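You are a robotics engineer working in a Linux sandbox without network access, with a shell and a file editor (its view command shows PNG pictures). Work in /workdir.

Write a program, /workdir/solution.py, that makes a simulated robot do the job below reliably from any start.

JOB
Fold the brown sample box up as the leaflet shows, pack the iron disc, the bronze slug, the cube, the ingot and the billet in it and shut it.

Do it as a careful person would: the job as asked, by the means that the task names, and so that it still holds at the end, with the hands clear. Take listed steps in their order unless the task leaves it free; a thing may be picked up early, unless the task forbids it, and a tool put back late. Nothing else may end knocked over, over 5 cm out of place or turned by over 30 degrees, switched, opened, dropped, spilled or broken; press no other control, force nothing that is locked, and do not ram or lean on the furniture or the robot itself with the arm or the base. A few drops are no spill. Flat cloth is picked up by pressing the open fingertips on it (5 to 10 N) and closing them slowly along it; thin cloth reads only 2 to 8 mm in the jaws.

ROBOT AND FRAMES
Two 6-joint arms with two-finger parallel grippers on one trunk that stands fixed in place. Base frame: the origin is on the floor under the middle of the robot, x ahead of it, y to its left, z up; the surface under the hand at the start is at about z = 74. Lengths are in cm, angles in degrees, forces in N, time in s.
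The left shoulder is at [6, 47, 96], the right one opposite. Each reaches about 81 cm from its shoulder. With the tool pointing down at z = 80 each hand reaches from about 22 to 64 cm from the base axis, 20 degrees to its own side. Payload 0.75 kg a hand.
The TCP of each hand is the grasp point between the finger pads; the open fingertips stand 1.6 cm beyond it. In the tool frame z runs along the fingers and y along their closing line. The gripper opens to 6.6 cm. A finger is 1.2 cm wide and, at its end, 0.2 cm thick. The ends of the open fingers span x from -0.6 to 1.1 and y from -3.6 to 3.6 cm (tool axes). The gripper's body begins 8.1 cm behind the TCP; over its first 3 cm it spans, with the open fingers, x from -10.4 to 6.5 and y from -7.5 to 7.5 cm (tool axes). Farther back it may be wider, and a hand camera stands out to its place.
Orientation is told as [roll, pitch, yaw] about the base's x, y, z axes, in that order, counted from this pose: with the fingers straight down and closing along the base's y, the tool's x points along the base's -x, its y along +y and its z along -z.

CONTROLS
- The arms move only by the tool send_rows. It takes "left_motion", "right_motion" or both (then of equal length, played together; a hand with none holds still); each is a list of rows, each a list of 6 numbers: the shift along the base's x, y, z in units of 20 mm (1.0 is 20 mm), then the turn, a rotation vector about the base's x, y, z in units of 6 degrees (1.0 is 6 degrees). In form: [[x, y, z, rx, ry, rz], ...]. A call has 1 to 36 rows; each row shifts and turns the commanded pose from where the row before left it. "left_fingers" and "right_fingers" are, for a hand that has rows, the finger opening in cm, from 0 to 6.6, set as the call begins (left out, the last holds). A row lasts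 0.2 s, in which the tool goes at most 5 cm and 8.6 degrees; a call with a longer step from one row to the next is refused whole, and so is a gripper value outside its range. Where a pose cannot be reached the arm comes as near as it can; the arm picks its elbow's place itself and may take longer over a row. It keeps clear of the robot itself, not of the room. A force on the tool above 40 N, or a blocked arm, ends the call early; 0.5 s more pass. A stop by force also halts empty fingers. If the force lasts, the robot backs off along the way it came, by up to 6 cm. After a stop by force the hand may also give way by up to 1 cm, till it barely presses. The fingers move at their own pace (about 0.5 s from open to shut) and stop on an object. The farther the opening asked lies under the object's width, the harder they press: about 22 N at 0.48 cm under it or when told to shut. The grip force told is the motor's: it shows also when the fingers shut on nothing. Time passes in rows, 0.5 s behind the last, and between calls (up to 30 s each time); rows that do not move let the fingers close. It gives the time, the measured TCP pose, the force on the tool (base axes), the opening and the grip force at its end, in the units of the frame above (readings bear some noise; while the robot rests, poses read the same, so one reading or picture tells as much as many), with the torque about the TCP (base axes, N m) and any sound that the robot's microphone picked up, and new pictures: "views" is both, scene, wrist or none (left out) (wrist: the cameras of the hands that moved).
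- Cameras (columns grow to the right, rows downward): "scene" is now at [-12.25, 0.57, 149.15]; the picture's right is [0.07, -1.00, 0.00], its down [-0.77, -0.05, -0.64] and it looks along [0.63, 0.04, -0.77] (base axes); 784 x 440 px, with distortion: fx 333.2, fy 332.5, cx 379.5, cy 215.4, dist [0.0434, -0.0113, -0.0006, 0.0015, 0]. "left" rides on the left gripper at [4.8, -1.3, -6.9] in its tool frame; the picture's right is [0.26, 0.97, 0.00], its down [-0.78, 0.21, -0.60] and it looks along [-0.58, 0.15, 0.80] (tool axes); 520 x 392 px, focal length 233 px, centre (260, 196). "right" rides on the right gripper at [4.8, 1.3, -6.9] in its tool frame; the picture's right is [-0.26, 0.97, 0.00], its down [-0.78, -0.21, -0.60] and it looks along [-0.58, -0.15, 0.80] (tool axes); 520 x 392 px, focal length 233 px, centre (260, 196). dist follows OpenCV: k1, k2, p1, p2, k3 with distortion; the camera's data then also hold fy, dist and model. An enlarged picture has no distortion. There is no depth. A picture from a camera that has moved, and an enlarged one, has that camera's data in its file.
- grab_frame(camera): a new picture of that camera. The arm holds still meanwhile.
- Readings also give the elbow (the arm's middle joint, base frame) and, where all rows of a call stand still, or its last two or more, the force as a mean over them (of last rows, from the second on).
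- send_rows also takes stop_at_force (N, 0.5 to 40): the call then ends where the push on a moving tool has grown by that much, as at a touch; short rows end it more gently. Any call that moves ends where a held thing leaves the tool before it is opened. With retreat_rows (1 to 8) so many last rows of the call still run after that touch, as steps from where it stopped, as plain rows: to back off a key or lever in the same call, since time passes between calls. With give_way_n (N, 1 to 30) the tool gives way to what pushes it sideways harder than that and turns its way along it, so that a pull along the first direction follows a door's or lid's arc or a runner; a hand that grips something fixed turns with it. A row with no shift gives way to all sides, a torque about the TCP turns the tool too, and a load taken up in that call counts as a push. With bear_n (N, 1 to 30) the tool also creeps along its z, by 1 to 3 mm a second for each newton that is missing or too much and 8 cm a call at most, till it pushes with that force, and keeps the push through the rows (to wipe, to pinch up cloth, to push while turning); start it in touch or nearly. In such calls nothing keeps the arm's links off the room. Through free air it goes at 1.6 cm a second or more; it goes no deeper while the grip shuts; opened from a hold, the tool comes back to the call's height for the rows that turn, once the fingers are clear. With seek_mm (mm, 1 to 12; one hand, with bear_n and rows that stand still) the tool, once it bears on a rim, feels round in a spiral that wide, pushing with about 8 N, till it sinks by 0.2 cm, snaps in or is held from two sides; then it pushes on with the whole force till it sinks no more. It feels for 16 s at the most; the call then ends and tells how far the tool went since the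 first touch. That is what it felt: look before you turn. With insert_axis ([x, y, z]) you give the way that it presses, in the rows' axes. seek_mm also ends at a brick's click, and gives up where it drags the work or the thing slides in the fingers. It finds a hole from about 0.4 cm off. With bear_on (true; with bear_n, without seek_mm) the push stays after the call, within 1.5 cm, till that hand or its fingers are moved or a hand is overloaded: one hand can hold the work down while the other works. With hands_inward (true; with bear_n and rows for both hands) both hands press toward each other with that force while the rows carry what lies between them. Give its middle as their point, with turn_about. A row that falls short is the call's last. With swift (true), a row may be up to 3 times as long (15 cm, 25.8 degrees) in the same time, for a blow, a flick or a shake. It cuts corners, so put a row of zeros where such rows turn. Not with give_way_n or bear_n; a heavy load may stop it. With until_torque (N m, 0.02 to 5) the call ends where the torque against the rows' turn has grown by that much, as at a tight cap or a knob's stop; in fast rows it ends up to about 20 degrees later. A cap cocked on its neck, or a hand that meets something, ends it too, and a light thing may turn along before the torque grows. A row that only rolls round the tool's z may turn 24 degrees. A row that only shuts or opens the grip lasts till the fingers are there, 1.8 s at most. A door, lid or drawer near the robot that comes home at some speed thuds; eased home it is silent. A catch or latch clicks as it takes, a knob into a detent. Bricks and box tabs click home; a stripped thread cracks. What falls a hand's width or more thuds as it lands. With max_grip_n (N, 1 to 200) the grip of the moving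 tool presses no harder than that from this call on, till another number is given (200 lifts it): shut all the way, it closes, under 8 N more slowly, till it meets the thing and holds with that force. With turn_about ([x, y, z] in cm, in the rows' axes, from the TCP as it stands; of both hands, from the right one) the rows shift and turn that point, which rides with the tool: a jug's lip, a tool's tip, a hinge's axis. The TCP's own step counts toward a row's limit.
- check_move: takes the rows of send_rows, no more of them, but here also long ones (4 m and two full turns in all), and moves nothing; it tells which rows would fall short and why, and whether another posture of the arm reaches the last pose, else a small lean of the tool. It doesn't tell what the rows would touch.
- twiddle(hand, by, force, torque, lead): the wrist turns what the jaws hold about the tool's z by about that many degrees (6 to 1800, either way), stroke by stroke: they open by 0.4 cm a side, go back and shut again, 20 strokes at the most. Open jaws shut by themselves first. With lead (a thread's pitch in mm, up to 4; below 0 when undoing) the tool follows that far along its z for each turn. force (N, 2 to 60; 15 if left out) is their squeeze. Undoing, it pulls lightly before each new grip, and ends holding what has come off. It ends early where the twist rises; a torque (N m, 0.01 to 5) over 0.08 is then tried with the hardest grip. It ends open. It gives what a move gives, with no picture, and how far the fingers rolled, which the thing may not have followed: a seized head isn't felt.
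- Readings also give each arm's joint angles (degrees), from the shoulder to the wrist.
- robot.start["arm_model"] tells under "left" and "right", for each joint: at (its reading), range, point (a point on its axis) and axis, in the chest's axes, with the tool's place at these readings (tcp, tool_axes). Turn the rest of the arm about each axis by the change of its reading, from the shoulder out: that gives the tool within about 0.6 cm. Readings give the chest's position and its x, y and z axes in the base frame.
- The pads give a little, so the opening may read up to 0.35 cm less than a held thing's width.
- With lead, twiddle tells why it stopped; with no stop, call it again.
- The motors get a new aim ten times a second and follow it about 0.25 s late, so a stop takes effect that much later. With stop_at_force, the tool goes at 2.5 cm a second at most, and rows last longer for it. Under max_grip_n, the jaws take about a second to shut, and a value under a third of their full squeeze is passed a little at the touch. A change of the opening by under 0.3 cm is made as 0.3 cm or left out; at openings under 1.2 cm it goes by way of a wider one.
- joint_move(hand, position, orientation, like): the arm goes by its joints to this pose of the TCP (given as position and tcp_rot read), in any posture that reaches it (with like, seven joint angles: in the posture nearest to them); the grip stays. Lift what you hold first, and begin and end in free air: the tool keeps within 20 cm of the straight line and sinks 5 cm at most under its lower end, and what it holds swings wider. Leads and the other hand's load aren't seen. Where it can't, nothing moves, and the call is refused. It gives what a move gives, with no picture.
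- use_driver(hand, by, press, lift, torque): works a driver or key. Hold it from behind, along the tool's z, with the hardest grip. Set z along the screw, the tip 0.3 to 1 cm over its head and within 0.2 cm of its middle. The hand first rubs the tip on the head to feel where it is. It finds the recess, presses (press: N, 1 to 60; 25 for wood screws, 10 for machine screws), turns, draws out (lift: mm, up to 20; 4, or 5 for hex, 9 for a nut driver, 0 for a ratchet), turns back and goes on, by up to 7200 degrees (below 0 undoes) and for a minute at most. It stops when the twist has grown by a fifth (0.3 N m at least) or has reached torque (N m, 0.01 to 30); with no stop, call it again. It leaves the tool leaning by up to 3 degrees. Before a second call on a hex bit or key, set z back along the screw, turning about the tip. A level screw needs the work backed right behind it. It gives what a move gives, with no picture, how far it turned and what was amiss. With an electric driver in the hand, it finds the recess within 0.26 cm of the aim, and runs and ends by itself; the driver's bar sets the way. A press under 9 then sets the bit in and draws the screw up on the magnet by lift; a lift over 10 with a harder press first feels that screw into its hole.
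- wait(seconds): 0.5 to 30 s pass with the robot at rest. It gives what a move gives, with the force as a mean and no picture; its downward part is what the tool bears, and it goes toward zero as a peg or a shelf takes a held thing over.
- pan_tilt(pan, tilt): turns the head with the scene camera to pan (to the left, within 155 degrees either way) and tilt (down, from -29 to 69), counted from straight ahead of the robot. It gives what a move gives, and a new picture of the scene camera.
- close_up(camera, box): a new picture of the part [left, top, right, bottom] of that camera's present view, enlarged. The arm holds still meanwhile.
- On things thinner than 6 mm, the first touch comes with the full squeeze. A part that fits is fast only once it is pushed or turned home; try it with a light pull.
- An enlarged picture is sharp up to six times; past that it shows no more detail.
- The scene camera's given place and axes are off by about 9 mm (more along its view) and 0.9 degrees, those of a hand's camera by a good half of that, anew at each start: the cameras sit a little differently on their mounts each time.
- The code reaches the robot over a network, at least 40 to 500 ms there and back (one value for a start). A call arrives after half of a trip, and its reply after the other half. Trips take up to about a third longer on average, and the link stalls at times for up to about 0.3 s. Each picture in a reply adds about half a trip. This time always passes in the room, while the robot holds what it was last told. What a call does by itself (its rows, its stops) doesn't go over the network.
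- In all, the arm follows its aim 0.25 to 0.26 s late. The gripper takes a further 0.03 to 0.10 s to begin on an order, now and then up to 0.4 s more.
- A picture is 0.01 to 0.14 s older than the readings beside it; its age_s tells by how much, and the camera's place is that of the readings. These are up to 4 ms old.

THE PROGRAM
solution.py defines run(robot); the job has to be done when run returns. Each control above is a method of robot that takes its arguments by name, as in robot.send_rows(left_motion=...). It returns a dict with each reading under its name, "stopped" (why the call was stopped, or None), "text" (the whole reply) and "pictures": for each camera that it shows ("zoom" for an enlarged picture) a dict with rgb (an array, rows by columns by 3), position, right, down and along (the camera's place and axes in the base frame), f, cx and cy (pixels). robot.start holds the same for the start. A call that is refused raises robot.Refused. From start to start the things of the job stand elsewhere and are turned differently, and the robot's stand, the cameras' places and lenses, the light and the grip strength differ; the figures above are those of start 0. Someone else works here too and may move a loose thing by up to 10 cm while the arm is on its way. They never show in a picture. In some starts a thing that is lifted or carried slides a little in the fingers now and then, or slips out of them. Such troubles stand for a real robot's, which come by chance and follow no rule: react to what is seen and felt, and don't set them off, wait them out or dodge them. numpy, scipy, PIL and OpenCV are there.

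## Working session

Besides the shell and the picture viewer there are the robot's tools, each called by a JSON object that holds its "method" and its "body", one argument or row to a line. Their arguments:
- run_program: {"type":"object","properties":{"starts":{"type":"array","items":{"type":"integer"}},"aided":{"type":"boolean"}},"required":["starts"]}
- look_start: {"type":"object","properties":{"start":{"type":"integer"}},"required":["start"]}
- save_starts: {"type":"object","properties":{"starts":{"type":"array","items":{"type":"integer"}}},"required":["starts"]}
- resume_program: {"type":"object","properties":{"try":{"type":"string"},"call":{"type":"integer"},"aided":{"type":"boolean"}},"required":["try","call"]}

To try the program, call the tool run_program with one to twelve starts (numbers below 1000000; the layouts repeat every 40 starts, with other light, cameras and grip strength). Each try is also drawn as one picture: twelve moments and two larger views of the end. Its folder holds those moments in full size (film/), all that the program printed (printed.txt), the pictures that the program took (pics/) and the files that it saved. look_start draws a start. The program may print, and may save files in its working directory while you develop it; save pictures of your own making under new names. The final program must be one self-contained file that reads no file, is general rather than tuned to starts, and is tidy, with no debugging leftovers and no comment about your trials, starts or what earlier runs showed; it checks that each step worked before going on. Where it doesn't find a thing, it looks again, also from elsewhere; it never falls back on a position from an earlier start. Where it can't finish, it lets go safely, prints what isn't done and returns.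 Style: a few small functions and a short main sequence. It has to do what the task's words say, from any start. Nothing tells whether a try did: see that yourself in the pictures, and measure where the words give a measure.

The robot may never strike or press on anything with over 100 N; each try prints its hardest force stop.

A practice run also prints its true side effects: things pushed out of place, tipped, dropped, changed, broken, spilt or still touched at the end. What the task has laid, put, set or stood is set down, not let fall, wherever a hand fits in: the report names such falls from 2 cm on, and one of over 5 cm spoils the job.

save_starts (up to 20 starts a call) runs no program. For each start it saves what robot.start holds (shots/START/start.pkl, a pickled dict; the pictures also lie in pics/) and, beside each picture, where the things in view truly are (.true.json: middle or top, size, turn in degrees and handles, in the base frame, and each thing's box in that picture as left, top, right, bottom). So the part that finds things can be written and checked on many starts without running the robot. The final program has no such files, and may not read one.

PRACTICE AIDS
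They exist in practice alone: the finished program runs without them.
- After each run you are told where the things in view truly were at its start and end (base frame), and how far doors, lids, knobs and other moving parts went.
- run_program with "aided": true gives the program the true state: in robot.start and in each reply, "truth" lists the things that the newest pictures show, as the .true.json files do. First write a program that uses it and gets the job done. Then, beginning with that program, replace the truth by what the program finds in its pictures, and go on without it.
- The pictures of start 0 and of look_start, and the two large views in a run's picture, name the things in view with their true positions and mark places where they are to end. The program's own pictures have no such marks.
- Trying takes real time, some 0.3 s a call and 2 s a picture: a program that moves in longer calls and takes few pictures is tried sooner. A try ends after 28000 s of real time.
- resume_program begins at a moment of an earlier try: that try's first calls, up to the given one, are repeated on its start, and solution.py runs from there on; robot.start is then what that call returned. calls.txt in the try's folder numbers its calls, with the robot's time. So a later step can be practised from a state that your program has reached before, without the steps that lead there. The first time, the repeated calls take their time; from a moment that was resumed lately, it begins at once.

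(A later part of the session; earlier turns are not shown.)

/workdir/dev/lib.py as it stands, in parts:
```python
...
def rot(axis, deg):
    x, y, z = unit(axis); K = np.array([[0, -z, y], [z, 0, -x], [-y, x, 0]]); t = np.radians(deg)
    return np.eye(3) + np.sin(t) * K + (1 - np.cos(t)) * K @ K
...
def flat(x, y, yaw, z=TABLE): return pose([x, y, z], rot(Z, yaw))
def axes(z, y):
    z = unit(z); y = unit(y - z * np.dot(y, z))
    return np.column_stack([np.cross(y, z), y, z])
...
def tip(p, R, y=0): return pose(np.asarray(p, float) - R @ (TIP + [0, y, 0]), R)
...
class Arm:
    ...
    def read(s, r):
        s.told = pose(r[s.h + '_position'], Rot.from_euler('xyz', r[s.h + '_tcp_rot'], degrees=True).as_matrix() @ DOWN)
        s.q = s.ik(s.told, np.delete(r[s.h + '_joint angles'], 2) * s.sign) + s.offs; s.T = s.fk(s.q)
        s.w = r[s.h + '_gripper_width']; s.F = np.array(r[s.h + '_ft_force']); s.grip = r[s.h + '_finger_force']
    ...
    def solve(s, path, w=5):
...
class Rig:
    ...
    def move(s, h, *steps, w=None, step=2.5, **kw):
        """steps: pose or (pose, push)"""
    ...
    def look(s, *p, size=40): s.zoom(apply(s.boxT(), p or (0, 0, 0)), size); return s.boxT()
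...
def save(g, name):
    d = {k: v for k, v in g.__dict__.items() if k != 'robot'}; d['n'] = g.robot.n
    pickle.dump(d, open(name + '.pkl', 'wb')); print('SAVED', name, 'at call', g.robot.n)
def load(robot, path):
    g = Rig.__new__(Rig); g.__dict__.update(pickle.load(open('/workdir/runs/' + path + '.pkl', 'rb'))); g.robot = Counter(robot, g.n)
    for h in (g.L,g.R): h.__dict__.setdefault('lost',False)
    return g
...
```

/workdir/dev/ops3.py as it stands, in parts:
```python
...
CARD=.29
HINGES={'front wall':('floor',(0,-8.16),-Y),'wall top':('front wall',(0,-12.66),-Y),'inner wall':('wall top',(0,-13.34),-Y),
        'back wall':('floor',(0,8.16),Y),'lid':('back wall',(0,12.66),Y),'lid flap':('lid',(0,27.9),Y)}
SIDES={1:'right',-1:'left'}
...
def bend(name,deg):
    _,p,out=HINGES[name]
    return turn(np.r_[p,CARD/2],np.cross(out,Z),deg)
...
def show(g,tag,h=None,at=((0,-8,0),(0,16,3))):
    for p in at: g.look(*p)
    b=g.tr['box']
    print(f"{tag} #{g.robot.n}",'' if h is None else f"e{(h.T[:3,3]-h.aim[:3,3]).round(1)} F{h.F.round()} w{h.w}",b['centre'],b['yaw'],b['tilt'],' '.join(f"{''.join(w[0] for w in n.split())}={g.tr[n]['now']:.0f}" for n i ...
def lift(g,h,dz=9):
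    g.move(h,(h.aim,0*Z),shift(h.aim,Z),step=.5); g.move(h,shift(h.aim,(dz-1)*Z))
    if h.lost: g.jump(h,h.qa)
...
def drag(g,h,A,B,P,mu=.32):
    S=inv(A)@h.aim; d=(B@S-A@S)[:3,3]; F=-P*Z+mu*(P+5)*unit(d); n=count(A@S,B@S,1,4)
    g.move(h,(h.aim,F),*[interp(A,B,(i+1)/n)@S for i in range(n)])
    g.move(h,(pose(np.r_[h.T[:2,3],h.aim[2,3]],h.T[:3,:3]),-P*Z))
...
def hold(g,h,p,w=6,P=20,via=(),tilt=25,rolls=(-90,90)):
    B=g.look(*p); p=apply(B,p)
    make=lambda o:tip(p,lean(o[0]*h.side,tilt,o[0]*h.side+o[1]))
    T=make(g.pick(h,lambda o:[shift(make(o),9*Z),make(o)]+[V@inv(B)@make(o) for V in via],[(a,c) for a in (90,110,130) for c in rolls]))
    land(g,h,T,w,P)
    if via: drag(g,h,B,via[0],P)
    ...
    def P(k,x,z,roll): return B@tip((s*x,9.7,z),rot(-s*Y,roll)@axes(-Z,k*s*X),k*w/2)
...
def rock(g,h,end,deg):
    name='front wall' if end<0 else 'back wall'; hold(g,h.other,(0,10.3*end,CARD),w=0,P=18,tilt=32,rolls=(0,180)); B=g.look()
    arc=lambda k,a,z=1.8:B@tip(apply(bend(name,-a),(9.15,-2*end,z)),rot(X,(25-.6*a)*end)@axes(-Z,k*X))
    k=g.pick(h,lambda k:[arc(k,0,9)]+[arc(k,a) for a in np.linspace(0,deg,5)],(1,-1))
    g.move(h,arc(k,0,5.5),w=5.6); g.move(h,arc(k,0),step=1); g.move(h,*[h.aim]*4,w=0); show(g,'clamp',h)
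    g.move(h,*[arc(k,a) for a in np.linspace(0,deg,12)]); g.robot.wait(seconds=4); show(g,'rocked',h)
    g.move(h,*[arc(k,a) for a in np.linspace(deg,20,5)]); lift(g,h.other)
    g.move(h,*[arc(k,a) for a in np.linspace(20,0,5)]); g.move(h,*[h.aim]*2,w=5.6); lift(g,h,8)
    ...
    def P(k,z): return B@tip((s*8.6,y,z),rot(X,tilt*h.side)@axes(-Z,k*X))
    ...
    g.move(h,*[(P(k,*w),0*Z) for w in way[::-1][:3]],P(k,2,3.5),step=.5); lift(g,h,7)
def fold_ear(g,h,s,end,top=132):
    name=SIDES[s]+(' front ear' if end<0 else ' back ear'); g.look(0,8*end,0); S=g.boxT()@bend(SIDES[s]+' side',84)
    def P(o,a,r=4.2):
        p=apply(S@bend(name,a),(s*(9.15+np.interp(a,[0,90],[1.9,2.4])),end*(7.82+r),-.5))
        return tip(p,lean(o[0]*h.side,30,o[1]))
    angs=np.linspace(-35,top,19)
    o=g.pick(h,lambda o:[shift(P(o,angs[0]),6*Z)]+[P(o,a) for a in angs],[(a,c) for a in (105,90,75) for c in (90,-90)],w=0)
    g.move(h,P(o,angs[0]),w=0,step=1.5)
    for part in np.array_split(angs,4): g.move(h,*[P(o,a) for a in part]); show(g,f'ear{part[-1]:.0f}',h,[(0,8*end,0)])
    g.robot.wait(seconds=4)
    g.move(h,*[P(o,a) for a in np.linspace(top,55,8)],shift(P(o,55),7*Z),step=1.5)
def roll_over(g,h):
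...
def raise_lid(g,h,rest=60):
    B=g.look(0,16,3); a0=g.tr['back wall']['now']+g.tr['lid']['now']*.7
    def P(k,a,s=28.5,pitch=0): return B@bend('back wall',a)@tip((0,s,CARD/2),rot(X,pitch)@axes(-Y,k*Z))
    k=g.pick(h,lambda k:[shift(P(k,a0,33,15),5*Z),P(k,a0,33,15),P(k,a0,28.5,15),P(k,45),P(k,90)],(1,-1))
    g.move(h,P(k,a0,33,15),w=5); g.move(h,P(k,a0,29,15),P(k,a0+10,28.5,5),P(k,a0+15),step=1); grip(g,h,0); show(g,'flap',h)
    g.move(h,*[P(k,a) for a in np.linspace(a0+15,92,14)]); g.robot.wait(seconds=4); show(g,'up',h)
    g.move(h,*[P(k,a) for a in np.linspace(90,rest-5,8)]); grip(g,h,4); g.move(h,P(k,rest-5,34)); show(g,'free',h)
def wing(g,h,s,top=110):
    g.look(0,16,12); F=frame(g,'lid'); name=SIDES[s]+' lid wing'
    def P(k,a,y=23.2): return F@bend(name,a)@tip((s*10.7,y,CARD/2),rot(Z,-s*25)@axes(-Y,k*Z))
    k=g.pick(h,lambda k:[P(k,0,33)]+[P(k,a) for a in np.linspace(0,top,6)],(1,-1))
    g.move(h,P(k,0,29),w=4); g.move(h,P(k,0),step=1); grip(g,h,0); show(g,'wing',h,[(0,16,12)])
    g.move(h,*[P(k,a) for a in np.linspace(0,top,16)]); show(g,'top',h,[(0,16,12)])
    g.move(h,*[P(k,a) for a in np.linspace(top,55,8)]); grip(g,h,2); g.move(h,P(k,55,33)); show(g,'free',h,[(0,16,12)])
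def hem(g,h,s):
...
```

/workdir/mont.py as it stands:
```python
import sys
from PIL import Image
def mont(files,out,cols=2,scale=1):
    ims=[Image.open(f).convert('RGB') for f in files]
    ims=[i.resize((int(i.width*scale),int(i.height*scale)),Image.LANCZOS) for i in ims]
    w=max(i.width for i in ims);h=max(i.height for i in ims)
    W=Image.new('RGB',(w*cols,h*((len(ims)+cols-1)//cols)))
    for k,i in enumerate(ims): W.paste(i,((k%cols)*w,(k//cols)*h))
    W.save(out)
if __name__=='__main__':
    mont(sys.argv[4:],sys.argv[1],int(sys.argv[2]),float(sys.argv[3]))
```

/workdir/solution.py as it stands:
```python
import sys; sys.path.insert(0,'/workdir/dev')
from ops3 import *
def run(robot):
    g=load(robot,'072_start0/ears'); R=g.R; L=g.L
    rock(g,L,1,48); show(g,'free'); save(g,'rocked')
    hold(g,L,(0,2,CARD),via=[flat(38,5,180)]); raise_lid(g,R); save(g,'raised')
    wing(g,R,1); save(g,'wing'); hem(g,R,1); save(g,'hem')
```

{"method": "resume_program", "body": {
  "try": "072_start0",
  "call": 261,
  "aided": true
}}

```text
start 0: the program crashed; ended at 406 s after 12 calls; force stops 0; side effects: samples tray was pushed out of place; sample box back is still touched; picture: runs/073_start0/film.png
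truly, at the start (base frame, cm): brown sample box middle [40.3, -19.9, 74.1], turned -179.0 degrees; iron disc middle [47.8, 10.4, 75.9], turned -101.0 degrees; brown sample box inside top [40.3, -20.1, 74.3], turned -179.0 degrees; bronze slug middle [43.4, 18.3, 75.9], turned -94.0 degrees; cube middle [39.4, 10.2, 76.0], turned -87.0 degrees; ingot middle [35.0, 18.1, 75.9], turned -80.0 degrees; billet middle [31.0, 10.0, 75.9], turned -73.0 degrees; round robin board middle [39.2, 14.2, 74.5], turned -89.0 degrees; brown sample box inner wall middle [40.1, -4.4, 74.1], turned to 0.0 degrees (shut 90.0, open 0.0); brown sample box right side middle [28.9, -20.1, 74.1], turned to 0.0 degrees (shut 90.0, open 0.0); brown sample box right front ear middle [28.7, -9.4, 74.1], turned to -0.0 degrees (shut 90.0, open 0.0); brown sample box wall top middle [40.1, -6.9, 74.1], turned to -0.0 degrees (shut 90.0, open 0.0); brown sample box front wall middle [40.1, -9.5, 74.1], turned to -0.0 degrees (shut 90.0, open 0.0); brown sample box right back ear middle [29.0, -30.5, 74.1], turned to 0.0 degrees (shut 90.0, open 0.0); brown sample box back wall middle [40.4, -30.4, 74.1], turned to -0.0 degrees (shut 90.0, open 0.0); brown sample box left side middle [51.7, -19.8, 74.1], turned to 0.0 degrees (shut 90.0, open 0.0)
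truly, at the end (base frame, cm): brown sample box middle [40.2, 4.6, 74.1], turned -178.0 degrees; iron disc middle [49.9, 23.7, 75.9], turned -97.0 degrees; brown sample box inside top [40.2, 4.4, 74.3], turned -178.0 degrees; bronze slug middle [45.0, 31.3, 75.9], turned -90.0 degrees; cube middle [41.6, 22.9, 76.0], turned -82.0 degrees; ingot middle [36.5, 31.4, 75.9], turned -76.0 degrees; billet middle [33.2, 22.1, 75.9], turned -68.0 degrees; brown sample box back wall middle [40.5, -5.8, 74.1], turned to 0.0 degrees (shut 90.0, open 0.0); brown sample box right back ear middle [33.7, -4.1, 76.4], turned to 75.3 degrees (shut 90.0, open 0.0); brown sample box left back ear middle [47.2, -3.7, 76.4], turned to 74.0 degrees (shut 90.0, open 0.0); brown sample box right side middle [31.0, 4.3, 76.4], turned to 89.0 degrees (shut 90.0, open 0.0); brown sample box lid middle [40.8, -15.7, 74.1], turned to 0.0 degrees (shut 90.0, open 0.0); brown sample box right front ear middle [33.6, 12.2, 76.5], turned to 89.6 degrees (shut 90.0, open 0.0); brown sample box right lid wing middle [30.4, -16.3, 74.2], turned to 0.4 degrees (shut 90.0, open 0.0); brown sample box left lid wing middle [51.3, -15.7, 74.2], turned to 0.5 degrees (shut 90.0, open 0.0); brown sample box left side middle [49.4, 4.9, 76.4], turned to 88.8 degrees (shut 90.0, open 0.0)
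truly, parts that move: brown sample box inner wall turns from 90 (shut) to 0 (open) degrees: 0 at the start, 0 to 92.5 on the way, 90.3 at the end; brown sample box right side turns from 90 (shut) to 0 (open) degrees: 0 at the start, 0 to 90.4 on the way, 89 at the end; brown sample box right front ear turns from 90 (shut) to 0 (open) degrees: -0 at the start, -0 to 89.6 on the way, 89.6 at the end; brown sample box wall top turns from 90 (shut) to 0 (open) degrees: -0 at the start, -0 to 88.7 on the way, 88.7 at the end; brown sample box front wall turns from 90 (shut) to 0 (open) degrees: -0 at the start, -0 to 89.3 on the way, 89.3 at the end; brown sample box right back ear turns from 90 (shut) to 0 (open) degrees: 0 at the start, -9.1 to 130.6 on the way, 75.3 at the end; brown sample box back wall turns from 90 (shut) to 0 (open) degrees: -0 at the start, -0 to 0.1 on the way, 0 at the end; brown sample box left side turns from 90 (shut) to 0 (open) degrees: 0 at the start, 0 to 89.1 on the way, 88.8 at the end
pick right (90, 0) 14 [  41.   31.   94. -142.  -40.   15.]
pick left -1 7 [-52.  22. 107. -27.  34.  58.]
clamp #272 e[-0.2  0.1 -0.2] F[-0. -1.  2.] w0.19 [40.1, 4.8, 74.1] -179.0 0 fw=89 wt=89 iw=90 rs=89 rfe=90 rbe=75 ls=89 lfe=90 lbe=74
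Traceback (most recent call last):
  File "solution.py", line 5, in run
    rock(g,L,1,48); show(g,'free'); save(g,'rocked')
    ~~~~^^^^^^^^^^
  File "/workdir/dev/ops3.py", line 64, in rock
    g.move(h,*[arc(k,a) for a in np.linspace(0,deg,12)]); g.robot.wait(seconds=4); show(g,'rocked',h)
    ~~~~~~^^^^^^^^^^^^^^^^^^^^^^^^^^^^^^^^^^^^^^^^^^^^^^
  File "/workdir/dev/lib.py", line 121, in move
    for i in range(0, len(rows), 36): s.took(s.robot.send_rows(**{h.h + '_motion': rows[i:i + 36]}, **kw), h)
                                      ~~~~~~^^^^^^^^^^^^^^^^^^^^^^^^^^^^^^^^^^^^^^^^^^^^^^^^^^^^^^^^^^^^^^^^^
  File "/workdir/dev/lib.py", line 112, in took
    raise RuntimeError('STOP ' + r['stopped'][:200])
RuntimeError: STOP stopped in row 12 (left hand): the held thing left the tool; the commanded pose is now the measured one
```

```bash
cd /workdir; ls runs/073_start0/film; python -c "
from PIL import Image
i=Image.open('runs/073_start0/film.png'); print(i.size)
w,h=i.size
i.crop((0,int(h*.55),w,h)).save('pics/m.png')"
```

```text
00_320s.png
01_320s.png
02_342s.png
03_342s.png
04_364s.png
05_364s.png
06_384s.png
07_384s.png
08_406s.png
09_406s.png
10_406s.png
11_406s.png
(1280, 1000)
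```

View /workdir/pics/m.png

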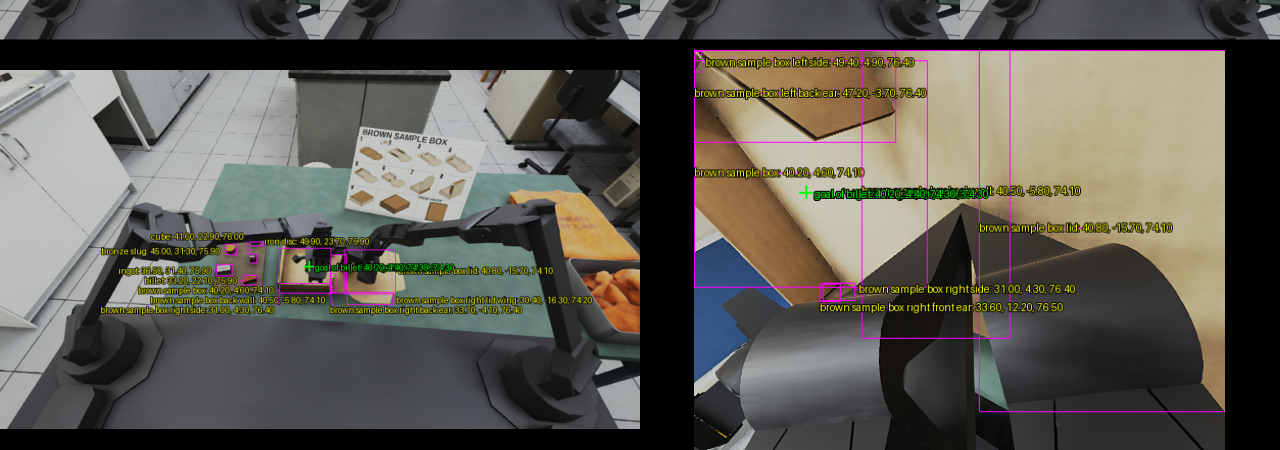

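```bash
cd /workdir; sed -i 's/(9.15,-2\*end,z)),rot(X,(25-.6\*a)\*end)/(9.15,-2.5*end,z)),rot(X,(28-a)*end)/' dev/ops3.py; sed -i 's/rock(g,L,1,48)/rock(g,L,1,45)/' solution.py; grep -n "28-a" dev/ops3.py | cut -c1-150
```

```text
61:    arc=lambda k,a,z=1.8:B@tip(apply(bend(name,-a),(9.15,-2.5*end,z)),rot(X,(28-a)*end)@axes(-Z,k*X))
```

{"method": "resume_program", "body": {
  "try": "072_start0",
  "call": 261,
  "aided": true
}}

```text
start 0: the program crashed; ended at 433 s after 31 calls; force stops 0; side effects: samples tray was pushed out of place; sample box is still touched; picture: runs/074_start0/film.png
truly, at the start (base frame, cm): brown sample box middle [40.3, -19.9, 74.1], turned -179.0 degrees; iron disc middle [47.8, 10.4, 75.9], turned -101.0 degrees; brown sample box inside top [40.3, -20.1, 74.3], turned -179.0 degrees; bronze slug middle [43.4, 18.3, 75.9], turned -94.0 degrees; cube middle [39.4, 10.2, 76.0], turned -87.0 degrees; ingot middle [35.0, 18.1, 75.9], turned -80.0 degrees; billet middle [31.0, 10.0, 75.9], turned -73.0 degrees; round robin board middle [39.2, 14.2, 74.5], turned -89.0 degrees; brown sample box inner wall middle [40.1, -4.4, 74.1], turned to 0.0 degrees (shut 90.0, open 0.0); brown sample box right side middle [28.9, -20.1, 74.1], turned to 0.0 degrees (shut 90.0, open 0.0); brown sample box right front ear middle [28.7, -9.4, 74.1], turned to -0.0 degrees (shut 90.0, open 0.0); brown sample box wall top middle [40.1, -6.9, 74.1], turned to -0.0 degrees (shut 90.0, open 0.0); brown sample box front wall middle [40.1, -9.5, 74.1], turned to -0.0 degrees (shut 90.0, open 0.0); brown sample box right back ear middle [29.0, -30.5, 74.1], turned to 0.0 degrees (shut 90.0, open 0.0); brown sample box back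 wall middle [40.4, -30.4, 74.1], turned to -0.0 degrees (shut 90.0, open 0.0); brown sample box left side middle [51.7, -19.8, 74.1], turned to 0.0 degrees (shut 90.0, open 0.0)
truly, at the end (base frame, cm): brown sample box middle [38.2, 4.8, 74.1], turned -180.0 degrees; iron disc middle [49.9, 23.7, 75.9], turned -97.0 degrees; brown sample box inside top [38.2, 4.6, 74.3], turned -180.0 degrees; bronze slug middle [45.0, 31.3, 75.9], turned -90.0 degrees; cube middle [41.6, 22.9, 76.0], turned -82.0 degrees; ingot middle [36.5, 31.4, 75.9], turned -76.0 degrees; billet middle [33.2, 22.1, 75.9], turned -68.0 degrees; brown sample box inner wall middle [38.2, 12.3, 76.6], turned to 99.9 degrees (shut 90.0, open 0.0); brown sample box front wall middle [38.2, 13.0, 76.4], turned to 89.5 degrees (shut 90.0, open 0.0); brown sample box wall top middle [38.2, 12.7, 78.7], turned to 79.0 degrees (shut 90.0, open 0.0); brown sample box right side middle [29.0, 4.8, 76.4], turned to 88.8 degrees (shut 90.0, open 0.0); brown sample box left side middle [47.4, 4.8, 76.4], turned to 88.5 degrees (shut 90.0, open 0.0); brown sample box back wall middle [38.3, -5.6, 74.3], turned to 4.8 degrees (shut 90.0, open 0.0); brown sample box right back ear middle [31.5, -3.7, 76.4], turned to 75.1 degrees (shut 90.0, open 0.0); brown sample box left back ear middle [45.0, -3.7, 76.5], turned to 73.7 degrees (shut 90.0, open 0.0); brown sample box left front ear middle [44.6, 12.6, 76.5], turned to 89.9 degrees (shut 90.0, open 0.0)
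truly, parts that move: brown sample box inner wall turns from 90 (shut) to 0 (open) degrees: 0 at the start, 0 to 99.9 on the way, 99.9 at the end; brown sample box right side turns from 90 (shut) to 0 (open) degrees: 0 at the start, 0 to 90.4 on the way, 88.8 at the end; brown sample box right front ear turns from 90 (shut) to 0 (open) degrees: -0 at the start, -0 to 90 on the way, 89.6 at the end; brown sample box wall top turns from 90 (shut) to 0 (open) degrees: -0 at the start, -0 to 88.7 on the way, 79 at the end; brown sample box front wall turns from 90 (shut) to 0 (open) degrees: -0 at the start, -0 to 89.5 on the way, 89.5 at the end; brown sample box right back ear turns from 90 (shut) to 0 (open) degrees: 0 at the start, 0 to 78.1 on the way, 75.1 at the end; brown sample box back wall turns from 90 (shut) to 0 (open) degrees: -0 at the start, -0 to 22.2 on the way, 4.8 at the end; brown sample box left side turns from 90 (shut) to 0 (open) degrees: 0 at the start, 0 to 89.1 on the way, 88.5 at the end
pick right (90, 0) 14 [  41.   31.   94. -142.  -40.   15.]
pick left -1 6 [-50.  21. 110. -34.  31.  65.]
clamp #272 e[-0.1  0.  -0.3] F[1. 2. 7.] w0.19 [40.1, 4.8, 74.1] -178.0 0 fw=89 wt=89 iw=90 rs=89 rfe=90 rbe=75 ls=89 lfe=90 lbe=74
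rocked #276 e[0.1 0.9 0.1] F[-11.  25.   6.] w0.23 [40.2, 2.8, 80.1] -177.0 36 fw=89 wt=79 iw=100 bw=22 l=14 rs=88 rfe=90 rbe=78 ls=89 lfe=90 lbe=78
free #285  [40.2, 4.4, 74.1] 180.0 0 fw=90 wt=79 iw=100 bw=4 l=2 rs=89 rfe=90 rbe=75 ls=89 lfe=90 lbe=74
SAVED rocked at call 285
pick left (90, 90) 20 [ -46.   36.   82.  -24.   46. -121.]
pick right 1 -15 [ -2.  34. 125.  80.  71. -68.]
Traceback (most recent call last):
  File "solution.py", line 6, in run
    hold(g,L,(0,2,CARD),via=[flat(38,5,180)]); raise_lid(g,R); save(g,'raised')
                                               ~~~~~~~~~^^^^^
  File "/workdir/dev/ops3.py", line 102, in raise_lid
    k=g.pick(h,lambda k:[shift(P(k,a0,33,15),5*Z),P(k,a0,33,15),P(k,a0,28.5,15),P(k,45),P(k,90)],(1,-1))
  File "/workdir/dev/lib.py", line 138, in pick
    if found[i][0] < 0: raise RuntimeError('out of reach')
                        ^^^^^^^^^^^^^^^^^^^^^^^^^^^^^^^^^^
RuntimeError: out of reach
```

```bash
cd /workdir; ls -t runs/074_start0/pics/*.png | sort | tail -12; grep -n "" runs/074_start0/calls.txt | sed -n '262,293p' | tr '\n' ';' | cut -c1-900
```

```text
runs/074_start0/pics/311_zoom.png
runs/074_start0/pics/315_zoom.png
runs/074_start0/pics/320_zoom.png
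runs/074_start0/pics/321_zoom.png
runs/074_start0/pics/325_zoom.png
runs/074_start0/pics/326_zoom.png
runs/074_start0/pics/334_zoom.png
runs/074_start0/pics/335_zoom.png
runs/074_start0/pics/336_zoom.png
runs/074_start0/pics/343_zoom.png
262:262 385.8 s close_up;263:263 390.2 s joint_move;264:264 391.7 s send_rows;265:265 393.8 s send_rows;266:266 393.9 s close_up;267:267 397.5 s joint_move;268:268 398.6 s send_rows;269:269 400.0 s send_rows;270:270 401.9 s send_rows;271:271 402.1 s close_up;272:272 402.3 s close_up;273:273 405.5 s send_rows;274:274 410.1 s wait;275:275 410.3 s close_up;276:276 410.6 s close_up;277:277 413.1 s send_rows;278:278 415.0 s send_rows;279:279 416.5 s send_rows;280:280 418.1 s send_rows;281:281 420.0 s send_rows;282:282 421.5 s send_rows;283:283 422.8 s send_rows;284:284 422.9 s close_up;285:285 423.2 s close_up;286:286 423.4 s close_up;287:287 426.7 s joint_move;288:288 428.2 s send_rows;289:289 430.3 s send_rows;290:290 432.0 s send_rows;291:291 433.1 s send_rows;292:292 433.3 s close_up;
```

```bash
cd /workdir; python mont.py pics/m.png 2 0.8 runs/074_start0/pics/{320,321,325,326}_zoom.png
```

```text
(no output)
```

View /workdir/pics/m.png

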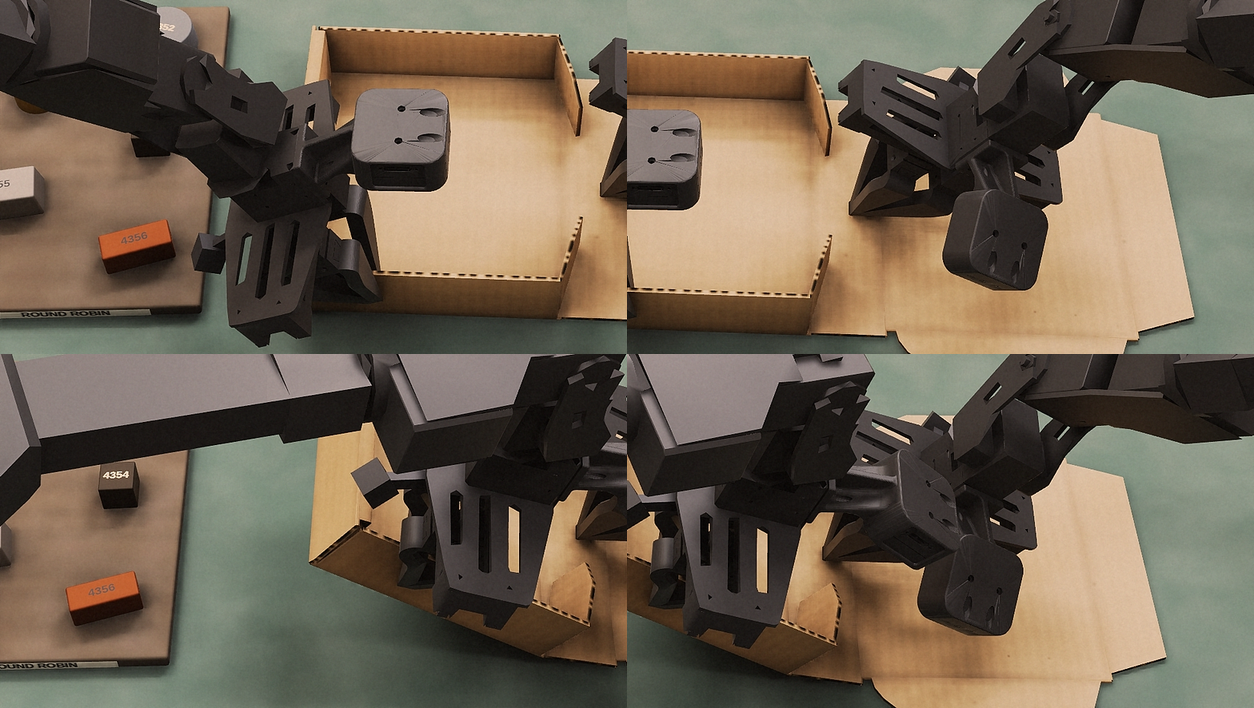

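```bash
cd /workdir
python - <<'E'
s=open('dev/ops3.py').read()
s=s.replace("def fold_ear(g,h,s,end,top=132):","def fold_ear(g,h,s,end,top=132,start=-35):").replace("angs=np.linspace(-35,top,19)","angs=np.linspace(start,top,19)")
s=s.replace("""    for part in np.array_split(angs,4): g.move(h,*[P(o,a) for a in part]); show(g,f'ear{part[-1]:.0f}',h,[(0,8*end,0)])
    g.robot.wait(seconds=4)
""","""    g.move(h,*[P(o,a) for a in angs]); g.robot.wait(seconds=4); show(g,'ear',h,[(0,8*end,0)])
""")
s=s.replace("""if n in g.tr and abs(g.tr[n]['now'])>1.5))""","""if n in g.tr and abs(g.tr[n]['now']-g.seen.get(n,0))>1.5)); g.seen.update({n:g.tr[n]['now'] for n in HINGES if n in g.tr and abs(g.tr[n]['now']-g.seen.get(n,0))>1.5})""")
s=s.replace("    b=g.tr['box']\n    print(f\"{tag}","    b=g.tr['box']; g.__dict__.setdefault('seen',{})\n    print(f\"{tag}")
open('dev/ops3.py','w').write(s)
E
cat > solution.py <<'E'
import sys; sys.path.insert(0,'/workdir/dev')
from ops3 import *
def run(robot):
    g=load(robot,'072_start0/ears'); R=g.R; L=g.L
    hold(g,L,(0,-1,CARD))
    for s in (-1,1): fold_ear(g,R,s,1,top=155,start=20); show(g,'free')
    lift(g,L); save(g,'ears')
    rock(g,L,1,45); show(g,'free'); save(g,'rocked')
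    hold(g,L,(0,2,CARD),via=[flat(38,5,180)]); raise_lid(g,R); save(g,'raised')
    wing(g,R,1); save(g,'wing'); hem(g,R,1); save(g,'hem')
E
```

```text
(no output)
```

{"method": "resume_program", "body": {
  "try": "072_start0",
  "call": 261,
  "aided": true
}}

```text
start 0: the program crashed; ended at 503 s after 73 calls; force stops 0; side effects: samples tray was pushed out of place; sample box is still touched; picture: runs/075_start0/film.png
truly, at the start (base frame, cm): brown sample box middle [40.3, -19.9, 74.1], turned -179.0 degrees; iron disc middle [47.8, 10.4, 75.9], turned -101.0 degrees; brown sample box inside top [40.3, -20.1, 74.3], turned -179.0 degrees; bronze slug middle [43.4, 18.3, 75.9], turned -94.0 degrees; cube middle [39.4, 10.2, 76.0], turned -87.0 degrees; ingot middle [35.0, 18.1, 75.9], turned -80.0 degrees; billet middle [31.0, 10.0, 75.9], turned -73.0 degrees; round robin board middle [39.2, 14.2, 74.5], turned -89.0 degrees; brown sample box inner wall middle [40.1, -4.4, 74.1], turned to 0.0 degrees (shut 90.0, open 0.0); brown sample box right side middle [28.9, -20.1, 74.1], turned to 0.0 degrees (shut 90.0, open 0.0); brown sample box right front ear middle [28.7, -9.4, 74.1], turned to -0.0 degrees (shut 90.0, open 0.0); brown sample box wall top middle [40.1, -6.9, 74.1], turned to -0.0 degrees (shut 90.0, open 0.0); brown sample box front wall middle [40.1, -9.5, 74.1], turned to -0.0 degrees (shut 90.0, open 0.0); brown sample box right back ear middle [29.0, -30.5, 74.1], turned to 0.0 degrees (shut 90.0, open 0.0); brown sample box back wall middle [40.4, -30.4, 74.1], turned to -0.0 degrees (shut 90.0, open 0.0); brown sample box left side middle [51.7, -19.8, 74.1], turned to 0.0 degrees (shut 90.0, open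 0.0)
truly, at the end (base frame, cm): brown sample box middle [38.3, 4.8, 74.1], turned -180.0 degrees; iron disc middle [49.9, 23.7, 75.9], turned -97.0 degrees; brown sample box inside top [38.3, 4.7, 74.3], turned -180.0 degrees; bronze slug middle [45.0, 31.3, 75.9], turned -90.0 degrees; cube middle [41.6, 22.9, 76.0], turned -82.0 degrees; ingot middle [36.5, 31.4, 75.9], turned -76.0 degrees; billet middle [33.2, 22.1, 75.9], turned -68.0 degrees; brown sample box inner wall middle [38.3, 12.3, 76.5], turned to 90.4 degrees (shut 90.0, open 0.0); brown sample box front wall middle [38.3, 13.0, 76.4], turned to 89.3 degrees (shut 90.0, open 0.0); brown sample box wall top middle [38.3, 12.7, 78.7], turned to 88.7 degrees (shut 90.0, open 0.0); brown sample box right side middle [29.2, 4.8, 76.4], turned to 89.7 degrees (shut 90.0, open 0.0); brown sample box left side middle [47.5, 4.9, 76.4], turned to 89.1 degrees (shut 90.0, open 0.0); brown sample box back wall middle [38.3, -5.2, 75.5], turned to 35.4 degrees (shut 90.0, open 0.0); brown sample box right back ear middle [31.7, -2.8, 76.4], turned to 95.2 degrees (shut 90.0, open 0.0); brown sample box left back ear middle [45.0, -2.8, 76.4], turned to 93.3 degrees (shut 90.0, open 0.0); brown sample box lid flap middle [38.4, -21.0, 86.6], turned to -0.2 degrees (shut 90.0, open 0.0)
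truly, parts that move: brown sample box inner wall turns from 90 (shut) to 0 (open) degrees: 0 at the start, 0 to 90.4 on the way, 90.4 at the end; brown sample box right side turns from 90 (shut) to 0 (open) degrees: 0 at the start, 0 to 90.4 on the way, 89.7 at the end; brown sample box right front ear turns from 90 (shut) to 0 (open) degrees: -0 at the start, -0 to 89.6 on the way, 89.6 at the end; brown sample box wall top turns from 90 (shut) to 0 (open) degrees: -0 at the start, -0 to 88.7 on the way, 88.7 at the end; brown sample box front wall turns from 90 (shut) to 0 (open) degrees: -0 at the start, -0 to 89.3 on the way, 89.3 at the end; brown sample box right back ear turns from 90 (shut) to 0 (open) degrees: 0 at the start, 0 to 164.7 on the way, 95.2 at the end; brown sample box back wall turns from 90 (shut) to 0 (open) degrees: -0 at the start, -0 to 82.2 on the way, 35.4 at the end; brown sample box left side turns from 90 (shut) to 0 (open) degrees: 0 at the start, 0 to 89.1 on the way, 89.1 at the end
pick left (90, -90) 20 [-44.  32.  88. -26.  45.  62.]
pick right (90, 90) 10 [34. 43. 72. 32. 52. 16.]
ear #271 e[-0.1 -0.1 -0.2] F[-8. -7.  2.] w0.0 [40.1, 4.7, 74.1] -179.0 0 fw=89 wt=89 iw=90 rs=90 rfe=90 rbe=75 ls=89 lfe=90 lbe=161
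free #274  [40.1, 4.7, 74.1] -179.0 0 lbe=94
pick right (105, 90) 4 [ 51.  20. 114.  34.  21.  22.]
ear #280 e[ 0.1 -0.1 -0. ] F[-3. -6.  2.] w0.0 [40.1, 4.7, 74.1] -179.0 0 rbe=164
free #283  [40.1, 4.7, 74.1] -179.0 0 rbe=96
SAVED ears at call 285
pick right (90, 0) 14 [  41.   31.   94. -142.  -40.   15.]
pick left -1 6 [-50.  21. 110. -34.  31.  65.]
clamp #298 e[-0.1  0.  -0.2] F[-0. -0.  4.] w0.19 [40.0, 4.8, 74.1] -179.0 0 
rocked #302 e[-0.1  0.1 -0. ] F[-5. 10.  0.] w0.19 [40.1, 2.4, 79.9] -179.0 45 bw=45
free #311  [40.1, 4.5, 74.1] -179.0 0 bw=17
SAVED rocked at call 311
pick left (90, 90) 20 [ -46.   36.   82.  -24.   46. -121.]
pick right 1 14 [  2.  21. 126.  73.  64. -52.]
flap #324 e[ 0.1  0.  -0.1] F[-2. -1. -0.] w0.19 [38.4, 4.8, 74.1] -180.0 0 bw=28 l=3
up #328 e[ 0.2 -0.3  0.2] F[-4. -9.  0.] w0.19 [38.3, 4.8, 74.1] -180.0 0 bw=82
free #333 e[-0.1 -0.  -0.1] F[ 0.  0. -3.] w3.99 [38.3, 4.8, 74.1] -180.0 0 bw=35
SAVED raised at call 333
pick right -1 -12 [ 36. -14. 161. -46. -27. -80.]
Traceback (most recent call last):
  File "solution.py", line 10, in run
    wing(g,R,1); save(g,'wing'); hem(g,R,1); save(g,'hem')
    ~~~~^^^^^^^
  File "/workdir/dev/ops3.py", line 108, in wing
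    k=g.pick(h,lambda k:[P(k,0,33)]+[P(k,a) for a in np.linspace(0,top,6)],(1,-1))
  File "/workdir/dev/lib.py", line 138, in pick
    if found[i][0] < 0: raise RuntimeError('out of reach')
                        ^^^^^^^^^^^^^^^^^^^^^^^^^^^^^^^^^^
RuntimeError: out of reach
```

```bash
cd /workdir
cat > /tmp/t1.py <<'E'
import sys; sys.path.insert(0,'/workdir/dev')
from ops3 import *
class Rb: start=None; Refused=None
g=load(Rb,'075_start0/raised'); h=g.R
for bw,l in ((35,0),(35,20),(35,35),(35,50)):
  for s in (1,-1):
    out=[]
    for x in (36,38,41,44):
        F=flat(x,4.8,180)@bend('back wall',bw)@bend('lid',l); name=SIDES[s]+' lid wing'
        def P(k,a,y=23.2): return F@bend(name,a)@tip((s*10.7,y,CARD/2),rot(Z,-s*25)@axes(-Y,k*Z))
        m=max(h.solve([P(k,0,33)]+[P(k,a) for a in np.linspace(0,110,6)])[0] for k in (1,-1))
        def Q(k,u,t,y=23,n=-.5): return F@tip((s*(8.8+u),y,n),rot(Y,s*t)@axes(-Y,k*Z),-k*1.5)
        m2=max(h.solve([Q(k,3,25,33),Q(k,1.5,25),Q(k,-2.9,0),Q(k,-2.9,0,33)])[0] for k in (1,-1))
        out.append((x,round(m),round(m2)))
    print(bw,l,s,out)
E
python /tmp/t1.py
```

```text
35 0 1 [(36, -18, 1), (38, -15, 7), (41, 1, 20), (44, 3, 20)]
35 0 -1 [(36, 19, 20), (38, 15, 20), (41, 8, 20), (44, 0, 20)]
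35 20 1 [(36, -21, 17), (38, -21, 19), (41, -4, 20), (44, -6, 20)]
35 20 -1 [(36, 20, 20), (38, 14, 20), (41, -5, 20), (44, -18, 20)]
35 35 1 [(36, 17, 20), (38, 16, 20), (41, 14, 20), (44, 14, 20)]
35 35 -1 [(36, -14, 20), (38, -18, 20), (41, -18, 16), (44, -18, -7)]
35 50 1 [(36, 13, 20), (38, 7, 20), (41, 8, 20), (44, 9, 20)]
35 50 -1 [(36, -18, -15), (38, -18, -18), (41, -18, -18), (44, -18, -18)]
```

```bash
cd /workdir; cat > /tmp/t1.py <<'E'
import sys; sys.path.insert(0,'/workdir/dev')
from ops3 import *
class Rb: start=None; Refused=None
g=load(Rb,'075_start0/raised'); h=g.R
for bw,l in ((25,0),(35,0),(45,0),(35,20)):
 for ga in (0,12):
  for s in (1,-1):
    out=[]
    for x,y in ((38,4.8),(41,4.8),(44,4.8),(41,10),(41,0)):
        F=flat(x,y,180)@bend('back wall',bw)@bend('lid',l); name=SIDES[s]+' lid wing'
        def P(k,a,y=23.2): return F@bend(name,a)@tip((s*10.7,y,CARD/2),rot(Z,-s*ga)@axes(-Y,k*Z))
        m=max(h.solve([P(k,0,29)]+[P(k,a) for a in np.linspace(0,100,6)])[0] for k in (1,-1))
        out.append(round(m))
    print(bw,l,ga,s,out)
E
python /tmp/t1.py
```

```text
25 0 0 1 [-4, 13, 15, 13, 13]
25 0 0 -1 [15, 15, 15, 15, 15]
25 0 12 1 [-14, 3, 15, 3, 3]
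25 0 12 -1 [15, 15, 10, 13, 15]
35 0 0 1 [4, 19, 20, 19, 19]
35 0 0 -1 [20, 20, 20, 20, 20]
35 0 12 1 [-1, 13, 20, 13, 13]
35 0 12 -1 [20, 20, 15, 18, 20]
45 0 0 1 [17, 20, 20, 20, 20]
45 0 0 -1 [20, 20, 20, 20, 20]
45 0 12 1 [7, 9, 12, 5, 14]
45 0 12 -1 [20, 20, 17, 19, 20]
35 20 0 1 [19, 20, 20, 20, 20]
35 20 0 -1 [20, 20, 20, 20, 20]
35 20 12 1 [2, 5, 8, 4, 9]
35 20 12 -1 [20, 20, 15, 15, 20]
```

```bash
cd /workdir; sed -i 's/def wing(g,h,s,top=110)/def wing(g,h,s,top=105)/; s/(s\*10.7,y,CARD\/2),rot(Z,-s\*25)/(s*11,y,CARD\/2),rot(Z,-s*10)/; s/lambda k:\[P(k,0,33)\]+/lambda k:[P(k,0,30)]+/; s/g.move(h,P(k,55,33))/g.move(h,P(k,55,30))/' dev/ops3.py
cat > solution.py <<'E'
import sys; sys.path.insert(0,'/workdir/dev')
from ops3 import *
def run(robot):
    g=load(robot,'075_start0/raised'); R=g.R; L=g.L
    drag(g,L,g.look(),flat(42.5,5,180),20)
    wing(g,R,1); save(g,'wing'); hem(g,R,1); save(g,'hem')
    wing(g,R,-1); hem(g,R,-1); save(g,'wings')
E
```

```text
(no output)
```

{"method": "resume_program", "body": {
  "try": "075_start0",
  "call": 333,
  "aided": true
}}

```text
start 0: the program ran to its end; ended at 603 s after 67 calls; force stops 0; side effects: samples tray was pushed out of place; sample box is still touched; picture: runs/076_start0/film.png
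truly, at the start (base frame, cm): brown sample box middle [40.3, -19.9, 74.1], turned -179.0 degrees; iron disc middle [47.8, 10.4, 75.9], turned -101.0 degrees; brown sample box inside top [40.3, -20.1, 74.3], turned -179.0 degrees; bronze slug middle [43.4, 18.3, 75.9], turned -94.0 degrees; cube middle [39.4, 10.2, 76.0], turned -87.0 degrees; ingot middle [35.0, 18.1, 75.9], turned -80.0 degrees; billet middle [31.0, 10.0, 75.9], turned -73.0 degrees; round robin board middle [39.2, 14.2, 74.5], turned -89.0 degrees; brown sample box inner wall middle [40.1, -4.4, 74.1], turned to 0.0 degrees (shut 90.0, open 0.0); brown sample box right side middle [28.9, -20.1, 74.1], turned to 0.0 degrees (shut 90.0, open 0.0); brown sample box right front ear middle [28.7, -9.4, 74.1], turned to -0.0 degrees (shut 90.0, open 0.0); brown sample box wall top middle [40.1, -6.9, 74.1], turned to -0.0 degrees (shut 90.0, open 0.0); brown sample box front wall middle [40.1, -9.5, 74.1], turned to -0.0 degrees (shut 90.0, open 0.0); brown sample box right back ear middle [29.0, -30.5, 74.1], turned to 0.0 degrees (shut 90.0, open 0.0); brown sample box back wall middle [40.4, -30.4, 74.1], turned to -0.0 degrees (shut 90.0, open 0.0); brown sample box left side middle [51.7, -19.8, 74.1], turned to 0.0 degrees (shut 90.0, open 0.0)
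truly, at the end (base frame, cm): brown sample box middle [42.1, 5.2, 74.1], turned 179.0 degrees; iron disc middle [49.9, 23.7, 75.9], turned -97.0 degrees; brown sample box inside top [42.1, 5.1, 74.3], turned 179.0 degrees; bronze slug middle [45.0, 31.3, 75.9], turned -90.0 degrees; cube middle [41.6, 22.9, 76.0], turned -82.0 degrees; ingot middle [36.5, 31.4, 75.9], turned -76.0 degrees; billet middle [33.2, 22.1, 75.9], turned -68.0 degrees; brown sample box inner wall middle [42.2, 12.7, 76.5], turned to 90.4 degrees (shut 90.0, open 0.0); brown sample box front wall middle [42.2, 13.4, 76.4], turned to 89.3 degrees (shut 90.0, open 0.0); brown sample box wall top middle [42.2, 13.1, 78.7], turned to 88.7 degrees (shut 90.0, open 0.0); brown sample box lid flap middle [41.7, -20.5, 86.8], turned to 0.2 degrees (shut 90.0, open 0.0); brown sample box right side middle [32.9, 5.4, 76.4], turned to 89.6 degrees (shut 90.0, open 0.0); brown sample box left side middle [51.3, 5.1, 76.4], turned to 89.1 degrees (shut 90.0, open 0.0); brown sample box back wall middle [41.9, -4.8, 75.5], turned to 36.7 degrees (shut 90.0, open 0.0); brown sample box right back ear middle [35.3, -2.3, 76.4], turned to 95.1 degrees (shut 90.0, open 0.0); brown sample box left back ear middle [48.6, -2.6, 76.4], turned to 93.3 degrees (shut 90.0, open 0.0)
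truly, parts that move: brown sample box inner wall turns from 90 (shut) to 0 (open) degrees: 0 at the start, 0 to 90.4 on the way, 90.4 at the end; brown sample box right side turns from 90 (shut) to 0 (open) degrees: 0 at the start, 0 to 90.4 on the way, 89.6 at the end; brown sample box right front ear turns from 90 (shut) to 0 (open) degrees: -0 at the start, -0 to 89.6 on the way, 89.6 at the end; brown sample box wall top turns from 90 (shut) to 0 (open) degrees: -0 at the start, -0 to 88.7 on the way, 88.7 at the end; brown sample box front wall turns from 90 (shut) to 0 (open) degrees: -0 at the start, -0 to 89.3 on the way, 89.3 at the end; brown sample box right back ear turns from 90 (shut) to 0 (open) degrees: 0 at the start, 0 to 164.7 on the way, 95.1 at the end; brown sample box back wall turns from 90 (shut) to 0 (open) degrees: -0 at the start, -0 to 82.2 on the way, 36.7 at the end; brown sample box left side turns from 90 (shut) to 0 (open) degrees: 0 at the start, 0 to 89.1 on the way, 89.1 at the end
pick right 1 20 [ 22.   5. 143.  96.  43. -57.]
wing #342 e[0.1 0.  0. ] F[-4. -5.  5.] w0.23 [42.3, 5.2, 74.1] -179.0 0 
top #344 e[-0.1 -0.  -0. ] F[-7. -4.  4.] w0.23 [42.3, 5.2, 74.1] -179.0 0 l=1 lf=-9 rlw=103
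free #348 e[ 0.  -0.1  0. ] F[ 3.  3. -2.] w2.01 [42.3, 5.3, 74.1] -179.0 0 lf=-1 rlw=52
SAVED wing at call 348
pick right 1 20 [ 16.   2. 139.  74.  53. -65.]
(1.5, 25, 23, -1.2) #354 e[-0.2  0.1 -0.1] F[-6. -3.  1.] w3.04 [42.3, 5.3, 74.1] -179.0 0 rlw=62
(0, 25, 23, -0.9) #356 e[-0.4  0.1 -0. ] F[-8. -2.  2.] w3.08 [42.3, 5.3, 74.1] -179.0 0 rlw=87
(-1.2, 15) #358 e[-0.4  0.1 -0.2] F[-9. -1.  2.] w3.04 [42.3, 5.3, 74.1] -179.0 0 lf=1 rlw=117
(-2.2, 5) #360 e[ 0.  -0.1 -0.1] F[-3. -2.  0.] w3.0 [42.3, 5.3, 74.1] -179.0 0 l=-1 rlw=62
(-2.9, 0) #362 e[ 0.   0.  -0.1] F[-4. -2.  1.] w3.0 [42.3, 5.3, 74.1] -179.0 0 
shut #365 e[ 0.1  0.  -0.1] F[-3. -2.  0.] w0.23 [42.3, 5.3, 74.1] -179.0 0 bw=40
free #368 e[-0.  0. -0.] F[ 5.  2. -2.] w6.57 [42.3, 5.3, 74.1] -179.0 0 bw=37
SAVED hem at call 368
pick right -1 18 [  10.   45.   71. -123.  -77.  -17.]
wing #374 e[ 0.2  0.1 -0.2] F[-10.  -3.   3.] w0.19 [42.3, 5.3, 74.1] -179.0 0 
top #376 e[-0.1  0.1 -0.1] F[ 4.  2. -1.] w0.23 [42.3, 5.3, 74.1] -179.0 0 bw=34 llw=103
free #380 e[ 0.  -0.1 -0.2] F[ 7.  3. -2.] w2.01 [42.3, 5.3, 74.1] -179.0 0 llw=52
pick right 1 20 [ 8. 40. 78. 60. 69.  5.]
(1.5, 25, 23, -1.2) #386 e[-0.1 -0.  -0.3] F[ 8.  2. -3.] w3.0 [42.3, 5.3, 74.1] -179.0 0 
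(0, 25, 23, -0.9) #388 e[ 0.2 -0.2 -0.1] F[10.  1. -2.] w3.04 [42.3, 5.3, 74.1] -179.0 0 llw=73
(-1.2, 15) #390 e[ 0.5 -0.3 -0.1] F[11.  2. -4.] w3.0 [42.2, 5.3, 74.1] 180.0 0 bw=36 llw=100
(-2.2, 5) #392 e[ 0.6 -0.3  0.1] F[ 9.  1. -2.] w3.0 [42.1, 5.2, 74.1] 179.0 0 llw=119
(-2.9, 0) #394 e[ 0.6 -0.3  0. ] F[11.  2. -0.] w3.04 [42.1, 5.2, 74.1] 179.0 0 bw=33 llw=128
shut #397 e[ 0.3 -0.3  0. ] F[5. 0. 0.] w0.72 [42.1, 5.2, 74.1] 179.0 0 bw=38 llw=169
free #400 e[-0.   0.  -0.1] F[ 6.  2. -2.] w6.57 [42.1, 5.2, 74.1] 179.0 0 bw=37 llw=101
SAVED wings at call 400
```

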